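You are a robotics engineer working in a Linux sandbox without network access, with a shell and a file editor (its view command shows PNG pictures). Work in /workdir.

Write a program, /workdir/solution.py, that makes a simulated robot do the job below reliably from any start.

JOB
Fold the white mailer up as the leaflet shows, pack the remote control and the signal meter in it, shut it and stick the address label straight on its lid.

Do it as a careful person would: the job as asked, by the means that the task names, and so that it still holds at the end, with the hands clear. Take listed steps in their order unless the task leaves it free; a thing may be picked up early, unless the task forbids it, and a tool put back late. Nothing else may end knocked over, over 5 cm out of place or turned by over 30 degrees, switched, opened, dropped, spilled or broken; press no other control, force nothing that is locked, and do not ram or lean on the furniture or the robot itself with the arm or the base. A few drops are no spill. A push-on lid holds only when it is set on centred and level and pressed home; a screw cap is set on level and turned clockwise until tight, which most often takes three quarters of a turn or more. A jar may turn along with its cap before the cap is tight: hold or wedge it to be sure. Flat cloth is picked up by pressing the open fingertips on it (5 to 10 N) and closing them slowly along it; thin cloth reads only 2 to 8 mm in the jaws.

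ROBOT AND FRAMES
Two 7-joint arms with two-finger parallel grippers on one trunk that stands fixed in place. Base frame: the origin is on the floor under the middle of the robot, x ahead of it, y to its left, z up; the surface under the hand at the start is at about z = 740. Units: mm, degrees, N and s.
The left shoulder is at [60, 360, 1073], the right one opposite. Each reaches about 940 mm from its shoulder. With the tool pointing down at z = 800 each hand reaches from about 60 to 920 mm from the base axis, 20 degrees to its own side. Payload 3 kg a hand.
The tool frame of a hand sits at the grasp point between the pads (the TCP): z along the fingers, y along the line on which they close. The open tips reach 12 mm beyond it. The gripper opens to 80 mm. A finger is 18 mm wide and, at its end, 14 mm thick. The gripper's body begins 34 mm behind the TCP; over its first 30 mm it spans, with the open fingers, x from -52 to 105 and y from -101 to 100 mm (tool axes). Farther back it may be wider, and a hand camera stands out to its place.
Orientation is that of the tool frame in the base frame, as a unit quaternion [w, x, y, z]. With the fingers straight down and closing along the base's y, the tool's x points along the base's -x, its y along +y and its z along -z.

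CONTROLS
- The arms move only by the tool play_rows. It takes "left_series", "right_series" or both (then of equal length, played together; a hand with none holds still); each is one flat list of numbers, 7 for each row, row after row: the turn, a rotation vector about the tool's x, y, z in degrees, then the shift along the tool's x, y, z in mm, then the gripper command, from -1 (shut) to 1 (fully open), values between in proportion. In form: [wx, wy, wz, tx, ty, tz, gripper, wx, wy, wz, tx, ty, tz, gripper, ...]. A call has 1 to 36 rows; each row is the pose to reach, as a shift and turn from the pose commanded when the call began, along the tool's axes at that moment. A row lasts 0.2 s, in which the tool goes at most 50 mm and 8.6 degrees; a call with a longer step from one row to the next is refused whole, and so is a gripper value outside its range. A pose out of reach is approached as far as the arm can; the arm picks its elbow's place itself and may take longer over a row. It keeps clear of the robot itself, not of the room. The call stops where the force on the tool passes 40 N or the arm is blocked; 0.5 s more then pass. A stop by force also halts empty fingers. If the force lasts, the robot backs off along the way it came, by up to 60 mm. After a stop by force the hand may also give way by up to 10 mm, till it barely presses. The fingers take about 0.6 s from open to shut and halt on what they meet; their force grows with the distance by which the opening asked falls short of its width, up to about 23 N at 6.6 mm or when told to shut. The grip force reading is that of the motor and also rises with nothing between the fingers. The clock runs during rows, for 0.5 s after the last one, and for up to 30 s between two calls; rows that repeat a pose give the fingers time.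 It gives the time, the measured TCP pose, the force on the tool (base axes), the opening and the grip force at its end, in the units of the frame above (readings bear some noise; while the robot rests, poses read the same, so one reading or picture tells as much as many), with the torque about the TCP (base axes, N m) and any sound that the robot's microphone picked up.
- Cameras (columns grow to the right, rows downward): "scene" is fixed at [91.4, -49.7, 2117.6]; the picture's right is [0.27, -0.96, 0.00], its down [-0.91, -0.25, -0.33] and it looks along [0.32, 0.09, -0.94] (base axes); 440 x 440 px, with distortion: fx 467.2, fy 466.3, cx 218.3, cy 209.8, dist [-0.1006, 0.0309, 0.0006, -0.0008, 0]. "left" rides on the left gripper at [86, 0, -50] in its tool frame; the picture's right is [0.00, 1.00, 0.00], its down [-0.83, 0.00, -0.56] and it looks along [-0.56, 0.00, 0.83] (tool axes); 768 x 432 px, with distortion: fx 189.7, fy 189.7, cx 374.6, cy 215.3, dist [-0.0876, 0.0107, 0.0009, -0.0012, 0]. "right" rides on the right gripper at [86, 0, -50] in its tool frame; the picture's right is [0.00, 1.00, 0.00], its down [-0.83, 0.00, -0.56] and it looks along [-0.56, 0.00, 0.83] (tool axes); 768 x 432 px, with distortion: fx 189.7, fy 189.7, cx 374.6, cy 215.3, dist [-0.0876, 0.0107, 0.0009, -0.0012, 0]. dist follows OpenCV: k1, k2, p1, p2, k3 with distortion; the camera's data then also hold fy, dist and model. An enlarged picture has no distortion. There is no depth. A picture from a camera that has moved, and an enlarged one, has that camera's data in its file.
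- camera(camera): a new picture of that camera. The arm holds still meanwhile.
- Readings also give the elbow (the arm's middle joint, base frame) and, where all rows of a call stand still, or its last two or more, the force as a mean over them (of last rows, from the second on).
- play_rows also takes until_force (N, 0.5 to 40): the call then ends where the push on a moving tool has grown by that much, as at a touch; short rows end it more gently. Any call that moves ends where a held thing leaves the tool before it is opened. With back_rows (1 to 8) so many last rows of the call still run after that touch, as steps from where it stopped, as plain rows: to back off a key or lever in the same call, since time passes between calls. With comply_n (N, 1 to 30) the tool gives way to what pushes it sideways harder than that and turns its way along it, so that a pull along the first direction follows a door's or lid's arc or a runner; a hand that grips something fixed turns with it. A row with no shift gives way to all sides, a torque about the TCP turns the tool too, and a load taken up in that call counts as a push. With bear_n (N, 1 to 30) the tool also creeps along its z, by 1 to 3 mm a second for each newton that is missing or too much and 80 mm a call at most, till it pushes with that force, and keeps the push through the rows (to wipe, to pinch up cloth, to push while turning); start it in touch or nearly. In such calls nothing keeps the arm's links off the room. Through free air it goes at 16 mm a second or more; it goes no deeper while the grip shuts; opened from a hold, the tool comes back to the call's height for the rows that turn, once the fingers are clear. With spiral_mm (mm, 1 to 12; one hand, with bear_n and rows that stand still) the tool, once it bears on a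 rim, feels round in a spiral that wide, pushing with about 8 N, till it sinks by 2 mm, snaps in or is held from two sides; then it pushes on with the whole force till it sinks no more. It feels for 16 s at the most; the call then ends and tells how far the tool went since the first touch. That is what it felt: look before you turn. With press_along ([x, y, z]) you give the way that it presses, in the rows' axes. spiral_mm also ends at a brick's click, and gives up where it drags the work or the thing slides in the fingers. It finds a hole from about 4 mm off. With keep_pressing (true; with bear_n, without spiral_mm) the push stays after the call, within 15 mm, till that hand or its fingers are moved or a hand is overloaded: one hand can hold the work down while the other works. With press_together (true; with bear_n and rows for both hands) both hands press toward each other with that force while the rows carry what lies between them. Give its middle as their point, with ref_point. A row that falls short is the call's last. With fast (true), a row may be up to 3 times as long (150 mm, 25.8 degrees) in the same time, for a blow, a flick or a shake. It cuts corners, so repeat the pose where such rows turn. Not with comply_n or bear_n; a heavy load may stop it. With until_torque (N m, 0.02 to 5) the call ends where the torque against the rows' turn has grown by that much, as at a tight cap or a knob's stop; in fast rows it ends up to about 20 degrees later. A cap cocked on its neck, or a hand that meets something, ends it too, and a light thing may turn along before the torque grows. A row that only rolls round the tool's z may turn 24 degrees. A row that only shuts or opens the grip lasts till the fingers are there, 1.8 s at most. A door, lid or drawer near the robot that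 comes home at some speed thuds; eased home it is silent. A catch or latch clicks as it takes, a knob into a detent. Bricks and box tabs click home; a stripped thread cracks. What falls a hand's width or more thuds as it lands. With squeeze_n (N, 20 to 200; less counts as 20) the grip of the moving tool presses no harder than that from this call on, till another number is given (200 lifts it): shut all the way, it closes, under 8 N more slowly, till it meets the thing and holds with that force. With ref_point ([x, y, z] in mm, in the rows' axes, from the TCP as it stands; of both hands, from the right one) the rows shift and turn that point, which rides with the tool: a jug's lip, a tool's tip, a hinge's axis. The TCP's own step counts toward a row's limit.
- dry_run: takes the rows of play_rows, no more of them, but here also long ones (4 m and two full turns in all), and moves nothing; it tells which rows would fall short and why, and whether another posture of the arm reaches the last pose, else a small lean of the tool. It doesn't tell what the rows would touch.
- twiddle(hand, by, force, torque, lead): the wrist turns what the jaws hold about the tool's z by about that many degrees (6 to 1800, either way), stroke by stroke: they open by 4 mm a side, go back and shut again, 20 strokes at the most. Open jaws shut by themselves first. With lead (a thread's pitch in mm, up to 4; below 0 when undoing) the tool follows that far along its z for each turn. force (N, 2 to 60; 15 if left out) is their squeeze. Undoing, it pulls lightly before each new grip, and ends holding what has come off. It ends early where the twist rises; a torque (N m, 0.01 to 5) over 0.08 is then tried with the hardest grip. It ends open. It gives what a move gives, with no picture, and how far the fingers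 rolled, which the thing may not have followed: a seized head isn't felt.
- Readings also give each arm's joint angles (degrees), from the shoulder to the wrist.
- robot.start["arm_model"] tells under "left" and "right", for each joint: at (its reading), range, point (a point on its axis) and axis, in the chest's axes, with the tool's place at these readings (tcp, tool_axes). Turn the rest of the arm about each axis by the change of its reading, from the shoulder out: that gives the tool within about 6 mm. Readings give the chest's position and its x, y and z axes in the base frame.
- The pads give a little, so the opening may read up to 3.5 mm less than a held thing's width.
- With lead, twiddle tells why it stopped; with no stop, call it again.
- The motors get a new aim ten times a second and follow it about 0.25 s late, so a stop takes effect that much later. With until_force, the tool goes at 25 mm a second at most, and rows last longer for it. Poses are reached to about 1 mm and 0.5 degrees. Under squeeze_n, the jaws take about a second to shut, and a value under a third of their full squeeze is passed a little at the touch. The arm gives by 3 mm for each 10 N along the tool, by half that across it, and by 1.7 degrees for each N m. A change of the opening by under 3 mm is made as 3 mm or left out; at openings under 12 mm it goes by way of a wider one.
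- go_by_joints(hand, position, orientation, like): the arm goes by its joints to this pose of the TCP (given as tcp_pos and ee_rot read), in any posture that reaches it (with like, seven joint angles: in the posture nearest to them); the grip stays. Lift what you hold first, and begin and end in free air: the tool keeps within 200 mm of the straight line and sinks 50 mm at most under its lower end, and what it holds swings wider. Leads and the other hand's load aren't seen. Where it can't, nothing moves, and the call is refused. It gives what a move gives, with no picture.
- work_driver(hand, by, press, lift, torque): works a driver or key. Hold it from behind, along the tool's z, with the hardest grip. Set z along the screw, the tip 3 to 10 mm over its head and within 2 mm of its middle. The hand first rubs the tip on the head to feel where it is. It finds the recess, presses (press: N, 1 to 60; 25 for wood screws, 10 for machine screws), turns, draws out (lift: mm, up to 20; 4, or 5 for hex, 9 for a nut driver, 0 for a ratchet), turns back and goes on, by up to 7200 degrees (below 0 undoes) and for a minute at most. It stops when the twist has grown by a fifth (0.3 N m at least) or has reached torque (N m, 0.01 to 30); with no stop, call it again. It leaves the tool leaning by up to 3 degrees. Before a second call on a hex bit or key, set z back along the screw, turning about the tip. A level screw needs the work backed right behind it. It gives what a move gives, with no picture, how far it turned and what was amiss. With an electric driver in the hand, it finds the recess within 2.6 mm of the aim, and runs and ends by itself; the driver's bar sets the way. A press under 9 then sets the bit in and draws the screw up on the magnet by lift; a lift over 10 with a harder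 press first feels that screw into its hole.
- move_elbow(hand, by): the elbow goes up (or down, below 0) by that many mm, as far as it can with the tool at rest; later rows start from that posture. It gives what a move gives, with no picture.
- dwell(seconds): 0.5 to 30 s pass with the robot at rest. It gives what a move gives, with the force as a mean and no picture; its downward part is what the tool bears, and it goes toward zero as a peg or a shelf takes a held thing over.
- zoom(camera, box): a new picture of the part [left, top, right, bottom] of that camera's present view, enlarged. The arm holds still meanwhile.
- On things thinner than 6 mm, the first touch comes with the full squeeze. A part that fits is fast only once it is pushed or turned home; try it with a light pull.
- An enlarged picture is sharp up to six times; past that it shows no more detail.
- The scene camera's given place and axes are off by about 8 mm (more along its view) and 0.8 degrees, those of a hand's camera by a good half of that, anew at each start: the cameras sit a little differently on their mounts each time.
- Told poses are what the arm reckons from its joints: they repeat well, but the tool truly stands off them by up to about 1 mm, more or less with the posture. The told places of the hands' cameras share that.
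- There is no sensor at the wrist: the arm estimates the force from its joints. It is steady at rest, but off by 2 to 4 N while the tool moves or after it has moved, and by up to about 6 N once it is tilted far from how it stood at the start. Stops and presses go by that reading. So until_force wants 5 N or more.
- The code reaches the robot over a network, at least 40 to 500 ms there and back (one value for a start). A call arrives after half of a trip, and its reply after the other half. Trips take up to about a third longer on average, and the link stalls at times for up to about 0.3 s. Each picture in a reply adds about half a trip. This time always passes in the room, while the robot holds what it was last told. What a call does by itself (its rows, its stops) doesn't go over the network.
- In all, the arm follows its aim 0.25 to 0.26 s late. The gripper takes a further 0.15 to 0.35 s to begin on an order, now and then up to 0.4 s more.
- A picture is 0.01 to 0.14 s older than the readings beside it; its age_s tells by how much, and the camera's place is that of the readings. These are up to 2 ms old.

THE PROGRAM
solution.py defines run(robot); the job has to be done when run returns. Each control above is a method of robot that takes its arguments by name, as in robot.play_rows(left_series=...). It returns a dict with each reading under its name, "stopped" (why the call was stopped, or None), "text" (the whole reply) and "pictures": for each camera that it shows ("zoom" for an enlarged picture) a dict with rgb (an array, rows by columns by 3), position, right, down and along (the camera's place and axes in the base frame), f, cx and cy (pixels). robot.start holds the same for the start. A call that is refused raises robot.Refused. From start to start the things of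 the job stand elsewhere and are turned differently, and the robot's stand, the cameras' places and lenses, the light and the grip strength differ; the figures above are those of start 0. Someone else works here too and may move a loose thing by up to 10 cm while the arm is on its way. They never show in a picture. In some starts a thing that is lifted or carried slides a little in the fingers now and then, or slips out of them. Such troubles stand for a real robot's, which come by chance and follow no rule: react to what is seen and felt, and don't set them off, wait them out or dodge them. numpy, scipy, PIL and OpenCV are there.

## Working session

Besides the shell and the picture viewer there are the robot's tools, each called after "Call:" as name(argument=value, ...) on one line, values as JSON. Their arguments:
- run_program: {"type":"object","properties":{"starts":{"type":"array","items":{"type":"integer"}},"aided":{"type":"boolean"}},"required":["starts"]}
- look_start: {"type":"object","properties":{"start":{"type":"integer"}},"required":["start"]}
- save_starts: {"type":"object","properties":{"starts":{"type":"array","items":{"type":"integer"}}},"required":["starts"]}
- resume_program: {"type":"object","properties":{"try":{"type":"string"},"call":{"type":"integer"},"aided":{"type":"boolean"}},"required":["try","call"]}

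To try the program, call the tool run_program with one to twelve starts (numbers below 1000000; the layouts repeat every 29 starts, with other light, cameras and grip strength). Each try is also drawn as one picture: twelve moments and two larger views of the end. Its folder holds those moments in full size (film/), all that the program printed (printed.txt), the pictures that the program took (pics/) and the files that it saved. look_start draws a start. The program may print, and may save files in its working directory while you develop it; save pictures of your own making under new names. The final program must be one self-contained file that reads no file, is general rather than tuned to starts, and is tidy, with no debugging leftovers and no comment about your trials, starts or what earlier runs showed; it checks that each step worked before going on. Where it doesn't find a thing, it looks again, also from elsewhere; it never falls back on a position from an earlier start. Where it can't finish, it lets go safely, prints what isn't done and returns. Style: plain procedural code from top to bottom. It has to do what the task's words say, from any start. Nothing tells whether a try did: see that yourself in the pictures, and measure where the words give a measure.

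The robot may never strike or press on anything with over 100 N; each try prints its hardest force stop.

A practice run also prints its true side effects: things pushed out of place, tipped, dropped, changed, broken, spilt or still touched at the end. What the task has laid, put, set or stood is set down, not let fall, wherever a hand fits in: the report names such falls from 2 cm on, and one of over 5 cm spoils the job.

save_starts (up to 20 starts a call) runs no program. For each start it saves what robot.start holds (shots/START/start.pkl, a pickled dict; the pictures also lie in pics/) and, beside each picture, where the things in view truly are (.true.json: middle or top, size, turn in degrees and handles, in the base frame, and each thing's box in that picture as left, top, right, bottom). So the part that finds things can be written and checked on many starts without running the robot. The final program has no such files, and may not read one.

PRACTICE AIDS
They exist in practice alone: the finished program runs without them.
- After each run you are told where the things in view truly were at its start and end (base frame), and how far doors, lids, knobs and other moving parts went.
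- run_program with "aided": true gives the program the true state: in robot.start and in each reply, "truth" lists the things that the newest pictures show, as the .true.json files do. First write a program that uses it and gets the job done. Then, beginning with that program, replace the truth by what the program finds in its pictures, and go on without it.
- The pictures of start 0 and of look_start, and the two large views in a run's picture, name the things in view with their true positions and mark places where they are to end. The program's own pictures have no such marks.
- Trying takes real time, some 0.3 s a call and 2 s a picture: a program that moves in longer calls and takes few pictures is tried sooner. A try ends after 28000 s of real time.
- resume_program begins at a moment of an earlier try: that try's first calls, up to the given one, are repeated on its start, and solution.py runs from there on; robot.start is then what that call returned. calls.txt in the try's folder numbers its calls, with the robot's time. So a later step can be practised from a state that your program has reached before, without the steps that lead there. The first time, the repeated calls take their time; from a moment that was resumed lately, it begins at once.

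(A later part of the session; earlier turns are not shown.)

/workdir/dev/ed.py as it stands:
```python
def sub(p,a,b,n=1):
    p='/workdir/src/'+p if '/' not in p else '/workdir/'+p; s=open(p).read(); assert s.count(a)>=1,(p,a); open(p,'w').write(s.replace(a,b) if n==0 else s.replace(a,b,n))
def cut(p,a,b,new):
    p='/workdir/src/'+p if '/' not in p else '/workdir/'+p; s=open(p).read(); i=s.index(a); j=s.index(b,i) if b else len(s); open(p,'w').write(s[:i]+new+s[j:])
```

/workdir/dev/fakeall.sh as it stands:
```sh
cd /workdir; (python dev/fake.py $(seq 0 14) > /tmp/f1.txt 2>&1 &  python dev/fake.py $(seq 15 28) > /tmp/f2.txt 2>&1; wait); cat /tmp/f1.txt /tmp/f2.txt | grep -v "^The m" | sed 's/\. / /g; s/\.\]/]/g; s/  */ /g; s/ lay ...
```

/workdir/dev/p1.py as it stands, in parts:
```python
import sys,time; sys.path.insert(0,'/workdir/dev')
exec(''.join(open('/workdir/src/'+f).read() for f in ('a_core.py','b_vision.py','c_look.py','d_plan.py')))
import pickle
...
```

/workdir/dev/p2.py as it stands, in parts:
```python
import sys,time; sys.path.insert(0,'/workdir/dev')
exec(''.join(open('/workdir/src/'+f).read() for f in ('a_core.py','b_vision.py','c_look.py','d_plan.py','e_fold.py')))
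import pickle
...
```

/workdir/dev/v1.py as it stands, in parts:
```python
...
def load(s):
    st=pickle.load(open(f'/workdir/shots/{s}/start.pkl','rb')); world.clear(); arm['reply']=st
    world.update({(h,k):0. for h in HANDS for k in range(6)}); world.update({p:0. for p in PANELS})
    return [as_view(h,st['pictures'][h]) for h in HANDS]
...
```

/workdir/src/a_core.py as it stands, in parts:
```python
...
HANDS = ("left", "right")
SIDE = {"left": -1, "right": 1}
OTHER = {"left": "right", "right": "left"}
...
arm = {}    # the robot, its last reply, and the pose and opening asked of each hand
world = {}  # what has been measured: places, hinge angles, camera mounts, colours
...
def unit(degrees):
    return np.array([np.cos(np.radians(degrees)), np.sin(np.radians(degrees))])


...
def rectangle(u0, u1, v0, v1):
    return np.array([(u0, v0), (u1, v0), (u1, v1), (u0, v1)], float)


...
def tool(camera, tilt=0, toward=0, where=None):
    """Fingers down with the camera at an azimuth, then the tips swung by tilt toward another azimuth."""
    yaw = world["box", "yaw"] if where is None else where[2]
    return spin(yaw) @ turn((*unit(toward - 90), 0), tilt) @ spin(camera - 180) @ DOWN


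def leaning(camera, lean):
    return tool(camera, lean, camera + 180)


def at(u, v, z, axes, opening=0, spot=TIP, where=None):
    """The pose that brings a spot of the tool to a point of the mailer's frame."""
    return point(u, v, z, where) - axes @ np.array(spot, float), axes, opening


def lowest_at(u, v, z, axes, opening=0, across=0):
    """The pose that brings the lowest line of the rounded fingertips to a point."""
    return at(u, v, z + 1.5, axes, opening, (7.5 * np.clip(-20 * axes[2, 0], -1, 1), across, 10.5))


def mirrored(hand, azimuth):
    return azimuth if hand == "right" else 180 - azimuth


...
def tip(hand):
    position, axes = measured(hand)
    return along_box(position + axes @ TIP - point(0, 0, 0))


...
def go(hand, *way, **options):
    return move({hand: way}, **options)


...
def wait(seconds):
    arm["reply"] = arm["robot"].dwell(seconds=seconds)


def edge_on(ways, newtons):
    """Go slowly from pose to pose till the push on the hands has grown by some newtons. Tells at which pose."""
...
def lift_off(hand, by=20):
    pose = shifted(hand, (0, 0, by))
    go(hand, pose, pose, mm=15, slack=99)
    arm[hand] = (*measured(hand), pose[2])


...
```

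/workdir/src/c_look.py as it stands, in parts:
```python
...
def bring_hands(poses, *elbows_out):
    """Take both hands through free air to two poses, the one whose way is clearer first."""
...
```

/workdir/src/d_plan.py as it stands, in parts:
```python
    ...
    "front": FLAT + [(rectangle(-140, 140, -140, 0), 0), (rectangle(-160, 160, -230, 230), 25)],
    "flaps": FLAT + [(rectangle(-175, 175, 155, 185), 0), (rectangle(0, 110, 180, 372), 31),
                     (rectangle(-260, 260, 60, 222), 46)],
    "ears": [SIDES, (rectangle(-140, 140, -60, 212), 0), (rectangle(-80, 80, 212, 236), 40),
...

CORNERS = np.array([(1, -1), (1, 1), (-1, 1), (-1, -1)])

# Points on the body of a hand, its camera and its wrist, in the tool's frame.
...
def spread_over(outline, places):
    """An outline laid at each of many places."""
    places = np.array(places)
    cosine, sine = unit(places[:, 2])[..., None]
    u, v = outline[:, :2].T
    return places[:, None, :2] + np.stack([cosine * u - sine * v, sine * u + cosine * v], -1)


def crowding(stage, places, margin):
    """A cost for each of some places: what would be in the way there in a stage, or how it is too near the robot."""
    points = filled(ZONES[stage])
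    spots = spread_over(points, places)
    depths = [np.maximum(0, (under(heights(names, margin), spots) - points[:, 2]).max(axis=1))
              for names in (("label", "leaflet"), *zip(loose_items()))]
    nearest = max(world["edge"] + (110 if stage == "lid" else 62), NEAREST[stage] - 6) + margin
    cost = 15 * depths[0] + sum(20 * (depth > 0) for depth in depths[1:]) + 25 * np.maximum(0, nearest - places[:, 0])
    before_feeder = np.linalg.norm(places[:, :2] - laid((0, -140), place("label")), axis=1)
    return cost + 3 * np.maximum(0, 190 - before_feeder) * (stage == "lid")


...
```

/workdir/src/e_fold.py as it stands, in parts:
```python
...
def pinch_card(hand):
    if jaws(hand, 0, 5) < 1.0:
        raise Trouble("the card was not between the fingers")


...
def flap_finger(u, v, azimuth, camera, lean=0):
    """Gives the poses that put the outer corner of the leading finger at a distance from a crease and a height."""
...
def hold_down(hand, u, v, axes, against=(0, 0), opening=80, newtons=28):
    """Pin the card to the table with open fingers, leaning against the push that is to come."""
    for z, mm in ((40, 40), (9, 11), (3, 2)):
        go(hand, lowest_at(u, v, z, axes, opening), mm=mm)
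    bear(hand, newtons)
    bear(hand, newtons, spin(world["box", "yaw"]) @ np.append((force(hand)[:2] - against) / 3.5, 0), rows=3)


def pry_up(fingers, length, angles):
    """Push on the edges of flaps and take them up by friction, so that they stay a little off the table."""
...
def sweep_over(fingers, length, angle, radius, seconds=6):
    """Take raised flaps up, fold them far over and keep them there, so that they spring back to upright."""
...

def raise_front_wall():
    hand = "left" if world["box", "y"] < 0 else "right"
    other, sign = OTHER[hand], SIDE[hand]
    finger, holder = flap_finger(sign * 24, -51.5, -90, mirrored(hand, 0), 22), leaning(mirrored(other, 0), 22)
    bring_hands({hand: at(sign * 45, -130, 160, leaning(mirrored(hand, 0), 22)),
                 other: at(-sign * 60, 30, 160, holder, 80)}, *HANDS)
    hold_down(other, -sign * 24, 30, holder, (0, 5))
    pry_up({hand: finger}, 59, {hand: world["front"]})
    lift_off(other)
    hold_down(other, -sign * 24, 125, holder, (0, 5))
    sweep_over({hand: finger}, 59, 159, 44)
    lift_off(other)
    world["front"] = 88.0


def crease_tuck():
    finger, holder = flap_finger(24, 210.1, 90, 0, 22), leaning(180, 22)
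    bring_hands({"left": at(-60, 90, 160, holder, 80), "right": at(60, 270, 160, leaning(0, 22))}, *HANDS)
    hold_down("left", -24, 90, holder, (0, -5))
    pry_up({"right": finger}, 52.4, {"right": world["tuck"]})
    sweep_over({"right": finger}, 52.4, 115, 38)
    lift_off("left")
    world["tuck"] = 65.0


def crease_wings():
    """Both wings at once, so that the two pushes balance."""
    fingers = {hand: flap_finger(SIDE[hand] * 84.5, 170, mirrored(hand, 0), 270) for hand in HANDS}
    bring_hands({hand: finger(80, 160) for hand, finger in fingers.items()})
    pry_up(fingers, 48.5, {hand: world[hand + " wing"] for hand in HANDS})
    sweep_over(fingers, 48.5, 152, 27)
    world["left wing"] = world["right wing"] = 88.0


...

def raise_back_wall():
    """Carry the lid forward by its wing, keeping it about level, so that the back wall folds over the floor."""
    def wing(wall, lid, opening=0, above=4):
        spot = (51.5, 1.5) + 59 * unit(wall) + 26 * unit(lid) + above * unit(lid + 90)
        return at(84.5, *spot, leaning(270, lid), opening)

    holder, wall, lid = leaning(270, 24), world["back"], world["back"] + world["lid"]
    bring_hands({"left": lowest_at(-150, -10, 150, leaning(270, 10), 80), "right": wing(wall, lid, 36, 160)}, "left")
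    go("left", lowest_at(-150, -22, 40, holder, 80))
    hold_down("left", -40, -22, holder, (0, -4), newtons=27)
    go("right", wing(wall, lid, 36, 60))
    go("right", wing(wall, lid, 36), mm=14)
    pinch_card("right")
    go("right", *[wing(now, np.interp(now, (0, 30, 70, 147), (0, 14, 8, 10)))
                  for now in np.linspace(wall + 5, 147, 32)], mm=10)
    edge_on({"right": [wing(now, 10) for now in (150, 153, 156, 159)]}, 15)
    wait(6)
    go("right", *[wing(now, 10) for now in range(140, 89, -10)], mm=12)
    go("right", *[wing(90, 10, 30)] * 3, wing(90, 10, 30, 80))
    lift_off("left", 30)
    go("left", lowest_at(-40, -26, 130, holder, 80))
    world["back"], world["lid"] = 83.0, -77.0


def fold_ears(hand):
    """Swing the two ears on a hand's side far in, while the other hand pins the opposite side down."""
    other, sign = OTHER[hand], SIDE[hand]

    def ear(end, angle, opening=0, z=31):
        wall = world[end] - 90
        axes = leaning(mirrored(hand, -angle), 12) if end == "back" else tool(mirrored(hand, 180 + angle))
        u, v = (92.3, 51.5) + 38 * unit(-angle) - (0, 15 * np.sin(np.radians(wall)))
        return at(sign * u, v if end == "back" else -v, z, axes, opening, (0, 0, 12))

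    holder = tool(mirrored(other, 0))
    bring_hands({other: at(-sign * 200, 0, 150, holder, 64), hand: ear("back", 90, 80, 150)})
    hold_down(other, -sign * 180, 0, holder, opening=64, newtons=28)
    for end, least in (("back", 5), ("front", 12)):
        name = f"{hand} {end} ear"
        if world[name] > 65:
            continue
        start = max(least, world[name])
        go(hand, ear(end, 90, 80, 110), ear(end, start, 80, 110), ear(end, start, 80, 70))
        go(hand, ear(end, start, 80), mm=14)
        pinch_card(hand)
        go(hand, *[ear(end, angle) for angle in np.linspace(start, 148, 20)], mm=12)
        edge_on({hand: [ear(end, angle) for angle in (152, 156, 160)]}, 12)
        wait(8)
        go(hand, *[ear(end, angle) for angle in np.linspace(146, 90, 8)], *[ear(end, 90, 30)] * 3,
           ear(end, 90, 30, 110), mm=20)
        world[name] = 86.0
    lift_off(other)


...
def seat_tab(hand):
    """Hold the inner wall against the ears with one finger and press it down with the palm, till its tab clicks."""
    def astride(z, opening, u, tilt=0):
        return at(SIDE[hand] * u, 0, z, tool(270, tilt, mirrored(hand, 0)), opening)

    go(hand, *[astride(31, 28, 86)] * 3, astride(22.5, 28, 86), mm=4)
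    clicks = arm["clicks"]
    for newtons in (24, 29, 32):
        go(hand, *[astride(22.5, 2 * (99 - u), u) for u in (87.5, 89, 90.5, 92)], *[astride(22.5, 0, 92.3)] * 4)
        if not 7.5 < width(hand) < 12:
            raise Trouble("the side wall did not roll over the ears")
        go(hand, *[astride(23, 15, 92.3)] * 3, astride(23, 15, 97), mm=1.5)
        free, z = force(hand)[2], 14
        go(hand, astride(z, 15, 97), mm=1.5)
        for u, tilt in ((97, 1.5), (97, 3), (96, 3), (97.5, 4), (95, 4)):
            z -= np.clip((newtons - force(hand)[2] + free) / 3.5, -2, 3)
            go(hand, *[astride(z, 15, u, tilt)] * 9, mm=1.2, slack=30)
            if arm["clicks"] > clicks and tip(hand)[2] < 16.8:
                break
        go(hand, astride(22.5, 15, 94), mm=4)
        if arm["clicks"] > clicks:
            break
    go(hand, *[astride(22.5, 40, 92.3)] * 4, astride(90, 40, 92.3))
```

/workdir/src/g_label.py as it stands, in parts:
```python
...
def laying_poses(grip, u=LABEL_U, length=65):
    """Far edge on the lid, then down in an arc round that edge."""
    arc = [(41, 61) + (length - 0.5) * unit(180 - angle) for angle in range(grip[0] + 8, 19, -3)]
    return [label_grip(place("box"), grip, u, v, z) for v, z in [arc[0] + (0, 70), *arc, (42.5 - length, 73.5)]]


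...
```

```bash
cd /workdir && for s in 17 28 3 2; do grep "go_b\|#### case" runs/088_start$s/log.txt | grep -B2 "case raise_back" | grep -v "^--" | sed 's/F\[[^]]*\]//; s/  */ /g' | cut -c1-110; done; sed -n 1,22p runs/088_start3/log.txt | cut -c1-150
```

```text
[4 6s] go_b bring_hands:721 | l [-149.8 -2.8 151.4] w80.1 q[ 20 -17 -16 164 -14 22 16] 
[5 8s] go_b bring_hands:725 | r [ 85. 136.5 161.5] w80.1 q[41 31 -1 95 1 55 41] 
[19 29s] #### case raise_back_wall() 445 166 -91 plain {'gap': (166, 'fl-fl', -26, 90, ['raise_back_wall:1210'
[24 40s] go_b bring_hands:721 | l [-150.3 -2.7 150.9] w80.1 q[-37 -38 57 169 51 35 -17] 
[25 42s] go_b bring_hands:725 | r [ 84.5 137.3 161. ] w80.1 q[42 35 1 88 -1 57 34] 
[39 60s] #### case raise_back_wall() 425 180 -80 {'gap': (143, 'fl-fl', 36, 60, ['raise_back_wall:1205'])}
[44 72s] go_b bring_hands:721 | l [-149.7 -2.7 151.3] w80.1 q[-111 10 115 151 -22 25 23] 
[45 73s] go_b bring_hands:725 | r [ 84.3 136.5 162.2] w80.1 q[39 42 -3 76 2 62 35] 
[59 93s] #### case raise_back_wall() 520 160 -90 {'gap': (144, 'fl-fl', 101, 49, ['raise_back_wall:1205'])}
[19 37s] go_b bring_hands:721 | l [-150.1 -2.5 151.6] w80.0 q[-120 19 138 161 -36 28 50] 
[20 38s] go_b bring_hands:725 | r [ 84.7 136.2 161.3] w79.6 q[ 39 18 -5 115 2 47 32] 
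[34 57s] #### case raise_back_wall() 425 60 -90 {'gap': (144, 'fl-fl', 109, 52, ['raise_back_wall:1205'])}
[4 9s] go_b bring_hands:721 | l [-150. -2.1 151.7] w80.0 q[-51 -33 67 160 54 35 -31] 
[5 11s] go_b bring_hands:725 | r [ 84.7 137. 161.5] w80.0 q[41 31 -1 95 1 55 41] 
[19 35s] #### case raise_back_wall() 445 166 -91 {'gap': (167, 'fl-fl', -26, 90, ['raise_back_wall:1210']), 's
[24 50s] go_b bring_hands:721 | l [-149.6 -2.8 151.4] w80.0 q[-68 5 112 146 -25 32 75] 
[25 52s] go_b bring_hands:725 | r [ 84.3 136.6 161.3] w80.0 q[ 21 10 0 126 0 44 10] 
[39 75s] #### case raise_back_wall() 425 -111 -80 {'gap': (144, 'fl-fl', 69, 43, ['raise_back_wall:1205']), 's
[4 8s] go_b bring_hands:721 | l [-150.3 -2.6 151.7] w80.0 q[-51 -30 64 160 52 34 -42] 
[5 9s] go_b bring_hands:725 | r [ 84.8 136.7 161.8] w80.0 q[ 44 26 -3 103 1 52 51] 
[19 32s] #### case raise_back_wall() 425 180 -100 {'gap': (143, 'fl-fl', 30, 62, ['raise_back_wall:1205']), 's
[24 47s] go_b bring_hands:721 | l [-149.8 -2.4 151.4] w80.0 q[-94 -21 128 127 23 32 9] 
[25 48s] go_b bring_hands:725 | r [ 84.3 136.5 161.4] w79.8 q[ 16 18 -2 116 1 47 23] 
[39 68s] #### case raise_back_wall() 520 -111 -100 {'gap': (145, 'fl-fl', 23, 34, ['raise_back_wall:1205'])}
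[1 2s] go_b bring_hands:721 | l [-136.7  105.3  248. ] F[ 0.2 -0.4 -0.4] w80.0 q[  1   3   5 120   2  72   6]   box@[  7.9  61.1 -24. ]19 remote@[-261
[2 4s] go_b bring_hands:725 | r [134. 111. 247.] F[-1.5  0.5 -0.2] w80.0 q[30 24  6 90  6 78 34]   
[3 6s] play mv:2012 | l [-136.6  105.3  248.2] F[ 0.4 -0.7  1.2] w80.0 | r [133.2 109.8 247.4] F[-1.1  1.1 -0.9] w80.0   
[4 9s] go_b bring_hands:721 | l [-150.    -2.1  151.7] F[-0.5 -0.7 -0.1] w80.0 q[-51 -33  67 160  54  35 -31]   
[5 11s] go_b bring_hands:725 | r [ 84.7 137.  161.5] F[-0.5  0.9 -0.4] w80.0 q[41 31 -1 95  1 55 41]   
[6 13s] play mv:2012 | l [-150.1   -2.5  151.5] F[-0.4 -1.8  0.5] w80.0 | r [ 84.6 136.7 161.2] F[-0.   0.6 -0.2] w36.1   
[7 15s] play mv:2012 | l [-149.2  -11.6   43.2] F[-0.6 -1.3  1.2] w80.0   
[8 17s] play mv:2012 | l [-39.2 -14.1   5.9] F[ 0.4 -0.2  0.9] w80.0   
[9 18s] play mv:2012 | r [ 84.3 136.9  62.1] F[-0.7 -0.1 -0.9] w36.1   
[10 20s] play mv:2012 | r [ 83.9 135.7   5.1] F[-1.  -0.8 -0.2] w36.1   
[11 22s] play mv:2012 | r [ 84.7 109.1  58.3] F[ 1.3  1.4 -0.6] w0.0   
[12 25s] play mv:2012 | r [84.9 63.2 66.5] F[ 1.   0.3 -0.9] w0.0  SHORT r row 4 (row 4: the arm would meet the other arm; short by 7.0 mm and 0.0 deg
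[13 26s] play mv:2012 | r [84.7 63.3 66.5] F[ 0.9  0.4 -0.9] w0.0  SHORT r row 1 (row 1: the arm would meet the other arm; short by 21.0 mm and 0.0 de
[14 27s] play mv:2012 | r [84.7 63.3 66.5] F[ 0.9  0.4 -1. ] w0.0  SHORT r row 1 (row 1: the arm would meet the other arm; short by 28.0 mm and 0.0 de
[15 28s] play mv:2012 | r [84.7 63.3 66.5] F[ 0.9  0.4 -0.9] w0.0  SHORT r row 1 (row 1: the arm would meet the other arm; short by 37.0 mm and 1.0 de
[16 30s] play mv:2012 | r [84.5 75.6 68.1] F[-0.7  0.2  0. ] w0.0   
[17 32s] play mv:2012 | r [84.6 70.7 99.2] F[0.1 0.9 0.3] w30.0  SHORT r row 4 (row 4: the arm would meet the other arm; short by 7.0 mm and 0.0 degre
[18 34s] play mv:2012 | l [-40.1 -14.2  35.8] F[ 1.  -1.2  1.5] w80.0   
[19 35s] play mv:2012 | l [-40.3 -18.8 133.3] F[ 1.7 -1.1  1.4] w80.0   
[19 35s] #### case raise_back_wall() 445 166 -91  {'gap': (167, 'fl-fl', -26, 90, ['raise_back_wall:1210']), 'short': ('r', 'row 4 (row 4: the arm wou
[20 37s] play mv:2012 | l [-311.5   56.3  189.2] F[ 0.3 -0.6 -1.3] w80.0 | r [-173.3  121.   189. ] F[ 1.  -0.3 -0.9] w30.0   
[21 40s] go_b bring_hands:721 | r [151.   78.7 247.7] F[-1.7 -0.6 -1.6] w30.0 q[ 10   1   3 122   3  71  11]   
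```

```bash
cd /workdir && cat > /tmp/e.py <<'E'
exec(open('/workdir/dev/ed.py').read())
cut('e_fold.py','def raise_front_wall():','    finger, holder = flap_finger(sign * 24, -51.5','''def near_hand():
    """The hand on whose side the mailer lies. It works far from the robot, and the other one close to it."""
    return "left" if world["box", "y"] > 0 else "right"


def raise_front_wall():
    other = near_hand()
    hand, sign = OTHER[other], -SIDE[other]
''')
cut('e_fold.py','def crease_tuck():','def crease_wings','''def crease_tuck():
    hand = near_hand()
    other, sign = OTHER[hand], SIDE[hand]
    finger, holder = flap_finger(sign * 24, 210.1, 90, mirrored(hand, 0), 22), leaning(mirrored(other, 0), 22)
    bring_hands({hand: at(sign * 60, 270, 160, leaning(mirrored(hand, 0), 22)),
                 other: at(-sign * 60, 90, 160, holder, 80)}, *HANDS)
    hold_down(other, -sign * 24, 90, holder, (0, -5))
    pry_up({hand: finger}, 52.4, {hand: world["tuck"]})
    sweep_over({hand: finger}, 52.4, 115, 38)
    lift_off(other)
    world["tuck"] = 65.0


''')
cut('e_fold.py','def raise_back_wall():','def fold_ears','''def raise_back_wall():
    """Carry the lid forward by a wing, keeping it about level, so that the back wall folds over the floor."""
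    hand = near_hand()
    other, sign = OTHER[hand], SIDE[hand]

    def wing(wall, lid, opening=0, above=4):
        spot = (51.5, 1.5) + 59 * unit(wall) + 26 * unit(lid) + above * unit(lid + 90)
        return at(sign * 84.5, *spot, leaning(270, lid), opening)

    holder, wall, lid = leaning(270, 24), world["back"], world["back"] + world["lid"]
    bring_hands({other: lowest_at(-sign * 130, -10, 150, leaning(270, 10), 80), hand: wing(wall, lid, 36, 160)}, hand)
    go(other, lowest_at(-sign * 150, -22, 40, holder, 80))
    hold_down(other, -sign * 40, -22, holder, (0, -4), newtons=27)
    go(hand, wing(wall, lid, 36, 60))
    go(hand, wing(wall, lid, 36), mm=14)
    pinch_card(hand)
    go(hand, *[wing(now, np.interp(now, (0, 30, 70, 147), (0, 14, 8, 10)))
               for now in np.linspace(wall + 5, 147, 32)], mm=10)
    edge_on({hand: [wing(now, 10) for now in (150, 153, 156, 159)]}, 15)
    wait(6)
    go(hand, *[wing(now, 10) for now in range(140, 89, -10)], mm=12)
    go(hand, *[wing(90, 10, 30)] * 3, wing(90, 10, 30, 80), at(sign * 140, 90, 180, tool(270), 30))
    lift_off(other, 30)
    go(other, lowest_at(-sign * 40, -26, 130, holder, 80))
    world["back"], world["lid"] = 83.0, -77.0


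''')
sub('e_fold.py','lowest_at(-sign * 130, -10, 150','lowest_at(-sign * 150, -10, 150')
sub('d_plan.py','(rectangle(0, 110, 180, 372), 31)','(rectangle(-110, 110, 180, 372), 31)')
E
python /tmp/e.py; bash dev/fakeall.sh | cut -c1-260
```

```text
0 t=909 [398 32] [446 24] raise_back_wall:arms=3 ROLLr=[446 24] ROLLl=[446 24] right (45, 0, -1)=1 [446 24 0] right (45, 0, 1)=1
1 t=968 [398 -24] [318 -48] [446 -24] raise_back_wall:arms=3 ROLLr=[446 -24] park remote=[ 444 392 -157] ROLLl=[446 -24] right (38, 15, -1)=2 [446 8 0] right (38, 15, 1)=2
2 t=892 [470 24] raise_back_wall:arms=3 ROLLr=[470 24] ROLLl=[470 24] right (36, 0, -1)=1 [518 24 0] right (36, 0, 1)=1
3 t=895 [470 64] raise_back_wall:arms=3 ROLLr=[470 64] ROLLl=[470 64] right (36, 0, -1)=1 [518 24 0] right (36, 0, 1)=1
4 t=919 [398 16] [446 16] raise_back_wall:arms=3 ROLLr=[446 16] ROLLl=[446 16] right (38, 15, -1)=2 [446 16 0] right (38, -15, 1)=2
5 t=959 [390 16] park meter=[620 392 -18] [446 16] raise_back_wall:arms=3 ROLLr=[446 16] ROLLl=[446 16] right (38, 15, -1)=2 [446 16 0] right (38, -15, 1)=2
6 t=984 [411 39 -25] [422 24] [342 24] [446 80] raise_back_wall:arms=3 ROLLr=[446 80] ROLLl=[446 80] right (36, 0, -1)=1 [438 32 0] right (36, 0, 1)=2
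7 t=936 [496 -21 -24] [430 16] raise_back_wall:arms=3 ROLLr=[430 16] ROLLl=[430 16] right (36, 0, -1)=2 [462 16 0] right (45, 0, 1)=2
8 t=974 [438 -16] park meter=[ 364 408 -119] [358 -8] [446 8] raise_back_wall:arms=3 ROLLr=[446 8] ROLLl=[446 8] right (38, 15, -1)=2 [446 8 0] right (38, -15, 1)=2
9 t=944 [454 32] [374 40] [446 48] raise_back_wall:arms=3 ROLLr=[446 48] ROLLl=[446 48] right (45, 0, 1)=2 [446 40 0]
10 t=893 [486 120] raise_back_wall:arms=3 ROLLr=[486 120] ROLLl=[486 120] right (36, 0, -1)=2 [534 40 -10] right (36, 0, 1)=2
11 t=921 [470 184 -100] [470 80 -100] raise_back_wall:arms=3 ROLLr=[ 470 80 -100] ROLLl=[ 470 80 -100] right (54, 0, -1)=1 [518 168 0] right (54, 0, 1)=1 press_label:arms=6
12 t=990 park remote=[476 392 21] [419 61 205] [398 32] [438 24] raise_back_wall:arms=3 ROLLr=[438 24] ROLLl=[438 24] right (38, -15, -1)=2 [446 40 360] right (38, -15, 1)=2
13 t=1095 park remote=[364 456 -83] park meter=[492 440 39] [472 152 158] [438 104] [358 128] [470 152 260] raise_back_wall:arms=3 [518 152 280] ROLLr=[518 152 280] [454 96] ROLLl=[454 96] left (54, 0, -1)=1 [454 240 180]
14 t=1005 [398 -64] park meter=[556 392 -14] [318 -24] park remote=[380 392 159] [446 16] raise_back_wall:arms=3 ROLLr=[446 16] ROLLl=[446 16] right (41, -30, 1)=2 [446 16 0] right (38, -15, 1)=2
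15 t=1016 park meter=[556 392 -10] park remote=[380 376 176] [430 16] [342 16] [454 24] raise_back_wall:arms=3 ROLLr=[454 24] ROLLl=[454 24] left (45, 0, -1)=1 [454 40 180]
16 t=869 raise_back_wall:arms=3 ROLLr=[ 436 -111 -92] ROLLl=[ 436 -111 -92] right (38, 15, -1)=2 [470 8 0] right (38, -15, 1)=1
17 t=893 [430 16] raise_back_wall:arms=3 ROLLr=[430 16] ROLLl=[430 16] right (36, 0, -1)=2 [462 16 0] right (36, 0, 1)=1
18 t=940 [406 24] [318 24] [446 24] raise_back_wall:arms=3 ROLLr=[446 24] ROLLl=[446 24] right (38, 15, -1)=2 [446 24 0] right (38, -15, 1)=2
19 t=1002 [414 -40] park remote=[508 376 182] [358 -24] park meter=[364 408 62] [446 16] raise_back_wall:arms=3 ROLLr=[446 16] ROLLl=[446 16] right (45, 0, -1)=2 [446 16 0] right (45, 0, 1)=2
20 t=1045 park remote=[ 412 456 -159] [411 69 -25] [422 40] [326 96] [438 120] raise_back_wall:arms=3 ROLLr=[438 120] ROLLl=[438 120] right (45, 0, 1)=2 [422 112 0]
21 t=904 [454 24] raise_back_wall:arms=3 ROLLr=[454 24] ROLLl=[454 24] right (45, 0, -1)=2 [486 24 360] right (45, 0, 1)=2
22 t=973 park meter=[460 392] [438 8] [350 16] [446 32] raise_back_wall:arms=3 ROLLr=[446 32] ROLLl=[446 32] right (45, 0, -1)=2 [446 32 0] right (45, 0, 1)=2
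23 t=1032 park meter=[604 408 104] [432 65 -25] [438 80] [350 112] [470 136] raise_back_wall:arms=3 [502 120 -80] ROLLr=[502 120 -80] ROLLl=[502 120 -80] left (54, 0, -1)=2 [470 208 -180]
24 t=935 [493 150 204] [438 96] raise_back_wall:arms=3 ROLLr=[438 96] ROLLl=[438 96] right (45, 0, 1)=2 [486 104 360]
25 t=980 park remote=[332 504] [414 32] [326 24] [446 64] raise_back_wall:arms=3 ROLLr=[446 64] ROLLl=[446 64] right (54, 0, 1)=2 [446 32 0]
26 t=1015 [411 1 205] [390 -8] [318 -88] crease_tuck:hitr=44 park meter=[476 392 -35] [430 56 280] raise_back_wall:arms=3 ROLLr=[430 56 280] ROLLl=[430 56 280] right (38, 15, 1)=1 [430 32 360] right (38, -15, 1)=2
27 t=957 [444 65 205] [398 24] [446 24] raise_back_wall:arms=3 ROLLr=[446 24] ROLLl=[446 24] right (36, 0, 1)=1 [446 24 360]
28 t=939 [468 121 205] [430 128] raise_back_wall:arms=3 ROLLr=[430 128] ROLLl=[430 128] right (36, 0, -1)=2 [454 32 360] right (36, 0, 1)=2
```

```bash
cd /workdir && cat > /tmp/e.py <<'E'
exec(open('/workdir/dev/ed.py').read())
sub('d_plan.py','''                     (rectangle(-260, 260, 60, 222), 46)],''','''                     (rectangle(-150, 150, 180, 285), 31), (rectangle(-260, 260, 60, 222), 46)],''')
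E
python /tmp/e.py; sed -i 's/s\/ lay_label:arms=\[0-9\]\*\/\/;/s\/ lay_label:arms=[0-9]*\/\/; s\/ raise_back_wall:arms=3\/\/;/' dev/fakeall.sh; bash dev/fakeall.sh | sed 's/ROLLr=\[[^]]*\] //; s/right (.*)=[0-9] \[/[/; s/park /P/g; s/remote=\[[^]]*\]/r/; s/meter=\[[^]]*\]/m/' | cut -c1-200
```

```text
0 t=909 [398 32] [446 24] ROLLl=[446 24] [446 24 0] right (45, 0, 1)=2
1 t=968 [398 -24] [318 -48] [446 -24] Pr ROLLl=[446 -24] [446 8 0] right (38, 15, 1)=2
2 t=892 [470 48] raise_back_wall:reachr=6 ROLLl=[470 48] [518 24 0] right (36, 0, 1)=2
3 t=895 [470 64] ROLLl=[470 64] [518 24 0] right (36, 0, 1)=1
4 t=919 [398 16] [446 16] ROLLl=[446 16] [446 16 0] right (38, -15, 1)=1
5 t=959 [390 16] Pm [446 16] ROLLl=[446 16] [446 16 0] right (38, -15, 1)=2
6 t=984 [411 39 -25] [422 24] [342 24] [446 80] ROLLl=[446 80] [438 32 0] right (36, 0, 1)=2
7 t=936 [496 -21 -24] [430 16] ROLLl=[430 16] [462 16 0] right (45, 0, 1)=2
8 t=974 [438 -16] Pm [358 -8] [446 8] ROLLl=[446 8] [446 8 0] right (38, -15, 1)=2
9 t=944 [454 32] [374 40] [446 48] ROLLl=[446 48] [446 40 0]
10 t=893 [486 120] ROLLl=[486 120] [534 40 -10] right (36, 0, 1)=2
11 t=921 [470 184 -100] [470 80 -100] ROLLl=[ 470 80 -100] [518 168 0] right (54, 0, 1)=2 press_label:arms=6
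12 t=990 Pr [419 61 205] [398 32] [438 24] ROLLl=[438 24] [446 40 360] right (38, -15, 1)=2
13 t=1095 Pr Pm [472 152 158] [438 104] [358 128] [470 152 260] [518 152 280] [454 96] ROLLl=[454 96] left (54, 0, -1)=1 [454 240 180]
14 t=1005 [398 -64] Pm [318 -24] Pr [446 16] ROLLl=[446 16] [446 16 0] right (38, -15, 1)=2
15 t=1016 Pm Pr [430 16] [342 16] [454 24] ROLLl=[454 24] left (45, 0, -1)=2 [454 40 180]
16 t=869 ROLLl=[ 436 -111 -92] [470 8 0] right (38, -15, 1)=2
17 t=893 [430 16] ROLLl=[430 16] [462 16 0] right (36, 0, 1)=2
18 t=940 [406 24] [318 24] [446 24] ROLLl=[446 24] [446 24 0] right (38, -15, 1)=2
19 t=1002 [414 -40] Pr [358 -24] Pm [446 16] ROLLl=[446 16] [446 16 0] right (45, 0, 1)=2
20 t=1045 Pr [411 69 -25] [422 40] [326 96] [438 120] ROLLl=[438 120] [422 112 0]
21 t=904 [454 24] ROLLl=[454 24] [486 24 360] right (45, 0, 1)=2
22 t=973 Pm [438 8] [350 16] [446 32] ROLLl=[446 32] [446 32 0] right (45, 0, 1)=2
23 t=1032 Pm [432 65 -25] [438 80] [350 112] [470 136] [502 120 -80] ROLLl=[502 120 -80] left (54, 0, -1)=2 [470 208 -180]
24 t=935 [493 150 204] [438 96] ROLLl=[438 96] [486 104 360]
25 t=980 Pr [414 32] [326 24] [446 64] ROLLl=[446 64] [446 32 0]
26 t=1013 [411 1 205] [390 -8] [318 8 280] crease_tuck:hitl=7 Pm [430 56 280] ROLLl=[430 56 280] [430 32 360] right (38, -15, 1)=1
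27 t=957 [444 65 205] [398 24] [446 24] ROLLl=[446 24] [446 24 360]
28 t=939 [468 121 205] [430 128] ROLLl=[430 128] [454 32 360] right (36, 0, 1)=2
```

```bash
cd /workdir && grep -n "SIZES\b" src/b_vision.py | head -3; grep -n -A3 "^SIZES" src/b_vision.py; grep -n -A14 "^def footprint" src/b_vision.py; python - <<'E'
import pickle
L=pickle.load(open('/workdir/dev/layouts.pkl','rb'))
for s in range(29): print(s,[(n[:3],round(L[s][n,'x']),round(L[s][n,'y']),round(L[s][n,'yaw'])) for n in ('leaflet','label')])
E
python - <<'E'
import json,glob
for t in json.load(open(glob.glob('/workdir/shots/26/pics/*scene*.true.json')[0])):
    if t['name'] in('leaflet','label feeder'): print(t)
E
```

```text
32:SIZES = {"remote": (132, 40, 0, 16), "meter": (90, 50, 0, 17), "label": (60, 84, 75, 75), "leaflet": (420, 0, 0, 0)}
42:        length, breadth, low, high = SIZES[name]
313:    length, breadth = SIZES[name][:2]
32:SIZES = {"remote": (132, 40, 0, 16), "meter": (90, 50, 0, 17), "label": (60, 84, 75, 75), "leaflet": (420, 0, 0, 0)}
33-
34-# Weights of red, green and blue, each as a multiple of the table's, that set a thing off from what is round it.
35-COLOURS = {"box": (-1.4, 0, 1), "remote": (-2, 0, 0), "meter": (0, 1, -1), "label": (0, 1, 0)}
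312:def footprint(name):
313-    length, breadth = SIZES[name][:2]
314-    return {"label": FEEDER, "leaflet": LEAFLET}.get(name, rectangle(-length / 2, length / 2, -breadth / 2, breadth / 2))
315-
316-
317-def covered(outlines, where, grow=0):
318-    """The cells of the map that some outlines cover at a place."""
319-    mask = np.zeros(GRID.shape[:2], np.uint8)
320-    for outline in outlines:
321-        cv2.fillPoly(mask, [np.int32(cells(laid(outline, where)) * 16)], 1, shift=4)
322-    return cv2.distanceTransform(1 - mask, cv2.DIST_L2, 5) <= grow / CELL
323-
324-
325-def find_table(views):
326-    """Note the two ends of the wooden top, and its front edge, where it gives way to the lighter floor."""
0 [('lea', 780, 128, -86), ('lab', 621, -303, -112)]
1 [('lea', 692, -76, -86), ('lab', 560, -399, -82)]
2 [('lea', 856, 144, -96), ('lab', 754, -183, -80)]
3 [('lea', 856, 84, -88), ('lab', 709, -274, -88)]
4 [('lea', 764, -60, -90), ('lab', 686, -390, -91)]
5 [('lea', 768, 40, -94), ('lab', 641, -383, -99)]
6 [('lea', 716, 160, -92), ('lab', 608, -239, -93)]
7 [('lea', 800, -8, -92), ('lab', 501, -385, -76)]
8 [('lea', 724, -20, -90), ('lab', 622, -359, -86)]
9 [('lea', 748, -20, -98), ('lab', 585, -319, -55)]
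10 [('lea', 876, 236, -92), ('lab', 661, -220, -91)]
11 [('lea', 856, 100, -88), ('lab', 700, -87, -122)]
12 [('lea', 768, 20, -92), ('lab', 574, -310, -95)]
13 [('lea', 728, 64, -88), ('lab', 378, -199, -104)]
14 [('lea', 688, -88, -88), ('lab', 445, -445, -112)]
15 [('lea', 716, 28, -88), ('lab', 441, -396, -114)]
16 [('lea', 808, 4, -86), ('lab', 692, -338, -89)]
17 [('lea', 800, -12, -88), ('lab', 665, -408, -82)]
18 [('lea', 692, 76, -84), ('lab', 545, -353, -91)]
19 [('lea', 724, -40, -90), ('lab', 542, -364, -119)]
20 [('lea', 708, 28, -90), ('lab', 558, -246, -54)]
21 [('lea', 828, 72, -90), ('lab', 523, -337, -114)]
22 [('lea', 724, -48, -96), ('lab', 482, -362, -114)]
23 [('lea', 720, -8, -94), ('lab', 389, -262, -61)]
24 [('lea', 828, 164, -90), ('lab', 533, -291, -53)]
25 [('lea', 700, 60, -86), ('lab', 614, -254, -119)]
26 [('lea', 672, 64, -78), ('lab', 602, -282, -87)]
27 [('lea', 764, 24, -88), ('lab', 679, -301, -77)]
28 [('lea', 792, 12, -96), ('lab', 716, -306, -106)]Traceback (most recent call last):
  File "<stdin>", line 3, in <module>
TypeError: string indices must be integers, not 'str'
```

```bash
cd /workdir && cat > /tmp/e.py <<'E'
exec(open('/workdir/dev/ed.py').read())
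sub('d_plan.py','rectangle(-150, 150, 180, 285)','rectangle(0, 150, 180, 285)')
sub('d_plan.py','rectangle(-110, 110, 180, 372)','rectangle(0, 110, 180, 374)')
sub('d_plan.py','''    spots = spread_over(points, places)
    depths''','''    spots = spread_over(points, places)
    if stage == "flaps":
        spots = np.where(places[:, 1, None, None] > LEFT_FROM, spread_over(points * (-1, 1, 1), places), spots)
    depths''')
sub('d_plan.py','''
CORNERS = ''','''LEFT_FROM = 44  # where the mailer lies farther left than this, the left hand works on its far end

CORNERS = ''')
cut('e_fold.py','def near_hand():','    finger, holder = flap_finger(sign * 24, -51.5','''def raise_front_wall():
    hand = "left" if world["box", "y"] < 0 else "right"
    other, sign = OTHER[hand], SIDE[hand]
''')
sub('e_fold.py','hand = near_hand()','hand = "left" if world["box", "y"] > LEFT_FROM else "right"',0)
E
python /tmp/e.py; sed -n 1,22p src/d_plan.py; cat > dev/fakeall.sh <<'E'
cd /workdir; (python dev/fake.py $(seq 0 14) > /tmp/f1.txt 2>&1 &  python dev/fake.py $(seq 15 28) > /tmp/f2.txt 2>&1; wait); cat /tmp/f1.txt /tmp/f2.txt | grep -v "^The m" | sed 's/\. / /g; s/\.\]/]/g; s/  */ /g; s/ lay_label:arms=[0-9]*//; s/ raise_back_wall:arms=3//; s/ -90\]/]/g; s/ 270\]/]/g; s/[SD][0-9]*=\[ */[/g; s/ROLLr=\[[^]]*\] //; s/park /P/g; s/remote=\[[^]]*\]/r/; s/meter=\[[^]]*\]/m/' > /tmp/fall.txt; grep ":\|TROUBLE" /tmp/fall.txt
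E
bash dev/fakeall.sh; grep "^26\|^20\|^13\|^23" /tmp/fall.txt
```

```text
# ---------------------------------------------------------------- room to work

# The room that the card and the hands take in each stage: rectangles of the mailer's frame and their lowest height.
SIDES = (rectangle(-222, 222, -55, 55), 0)
FLAT = [SIDES, (rectangle(-140, 140, -60, 200), 0), (rectangle(-80, 80, 200, 265), 0)]
ROLLING = [SIDES, (rectangle(-100, 100, 0, 180), 45), (rectangle(0, 256, -45, -15), 0),
           (rectangle(0, 343, -63, 23), 46), (rectangle(-200, 255, -160, 80), 57)]
ZONES = {
    "front": FLAT + [(rectangle(-140, 140, -140, 0), 0), (rectangle(-160, 160, -230, 230), 25)],
    "flaps": FLAT + [(rectangle(-175, 175, 155, 185), 0), (rectangle(0, 110, 180, 374), 31),
                     (rectangle(0, 150, 180, 285), 31), (rectangle(-260, 260, 60, 222), 46)],
    "ears": [SIDES, (rectangle(-140, 140, -60, 212), 0), (rectangle(-80, 80, 212, 236), 40),
             (rectangle(-286, 286, -104, 104), 48), (rectangle(-245, 245, -195, 195), 70)],
    "right": ROLLING,
    "left": [(outline * (-1, 1), z) for outline, z in ROLLING],
    "lid": [(rectangle(-115, 115, -200, 300), 5), (rectangle(-130, 130, -270, 360), 70)],
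}
# How near to the robot the mailer may lie in each stage, for the sake of the elbows.
NEAREST = {"front": 380, "flaps": 312, "ears": 420, "right": 400, "left": 400, "lid": 400}
LEFT_FROM = 44  # where the mailer lies farther left than this, the left hand works on its far end
2 t=892 [470 48] raise_back_wall:reachr=6 ROLLl=[470 48] right (36, 0, -1)=1 [518 24 0] right (36, 0, 1)=1
11 t=921 [470 184 -100] [470 80 -100] ROLLl=[ 470 80 -100] right (54, 0, -1)=1 [518 168 0] right (54, 0, 1)=1 press_label:arms=6
22 t=965 Pr Pm [430 112 -80] fold_ears:reachl=12 survey:reachl=49 ROLLl=[430 112 -80] right (45, 0, -1)=2 [446 32 0] right (45, 0, 1)=2
13 t=1095 Pr Pm [472 152 158] [438 104] [358 128] [470 152 260] [518 152 280] [454 96] ROLLl=[454 96] left (54, 0, -1)=1 [454 240 180]
20 t=1045 Pr [411 69 -25] [422 40] [326 96] [438 120] ROLLl=[438 120] right (45, 0, 1)=2 [422 112 0]
23 t=1032 Pm [432 65 -25] [438 80] [358 112] [470 136] [502 120 -80] ROLLl=[502 120 -80] left (54, 0, -1)=2 [470 208 -180]
26 t=1013 [411 1 205] [390 -8] [318 16] Pm [430 56 280] ROLLl=[430 56 280] right (38, 15, 1)=1 [430 32 360] right (38, -15, 1)=1
```

```bash
cd /workdir && cat > /tmp/e.py <<'E'
exec(open('/workdir/dev/ed.py').read())
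sub('g_label.py','arc = [(41, 61)','arc = [(44, 61)')
sub('g_label.py','42.5 - length','45.5 - length',0)
sub('e_fold.py','''    for newtons in (24, 29, 32):
''','''    for newtons in (24, 28, 31, 31):
        clicked = arm["clicks"] > clicks
''')
sub('e_fold.py','''            if arm["clicks"] > clicks and tip(hand)[2] < 16.8:
                break
        go(hand, astride(22.5, 15, 94), mm=4)
        if arm["clicks"] > clicks:
            break
''','''            if seated := arm["clicks"] > clicks and tip(hand)[2] < 16.8:
                break
        go(hand, astride(22.5, 15, 94), mm=4)
        if seated or clicked:
            break
''')
E
python /tmp/e.py; python mk.py keep=1; df -h /workdir | tail -1; du -sh runs
```

```text
/dev/vda        252G  3.1G   79G   4% /
1.5G	runs
```

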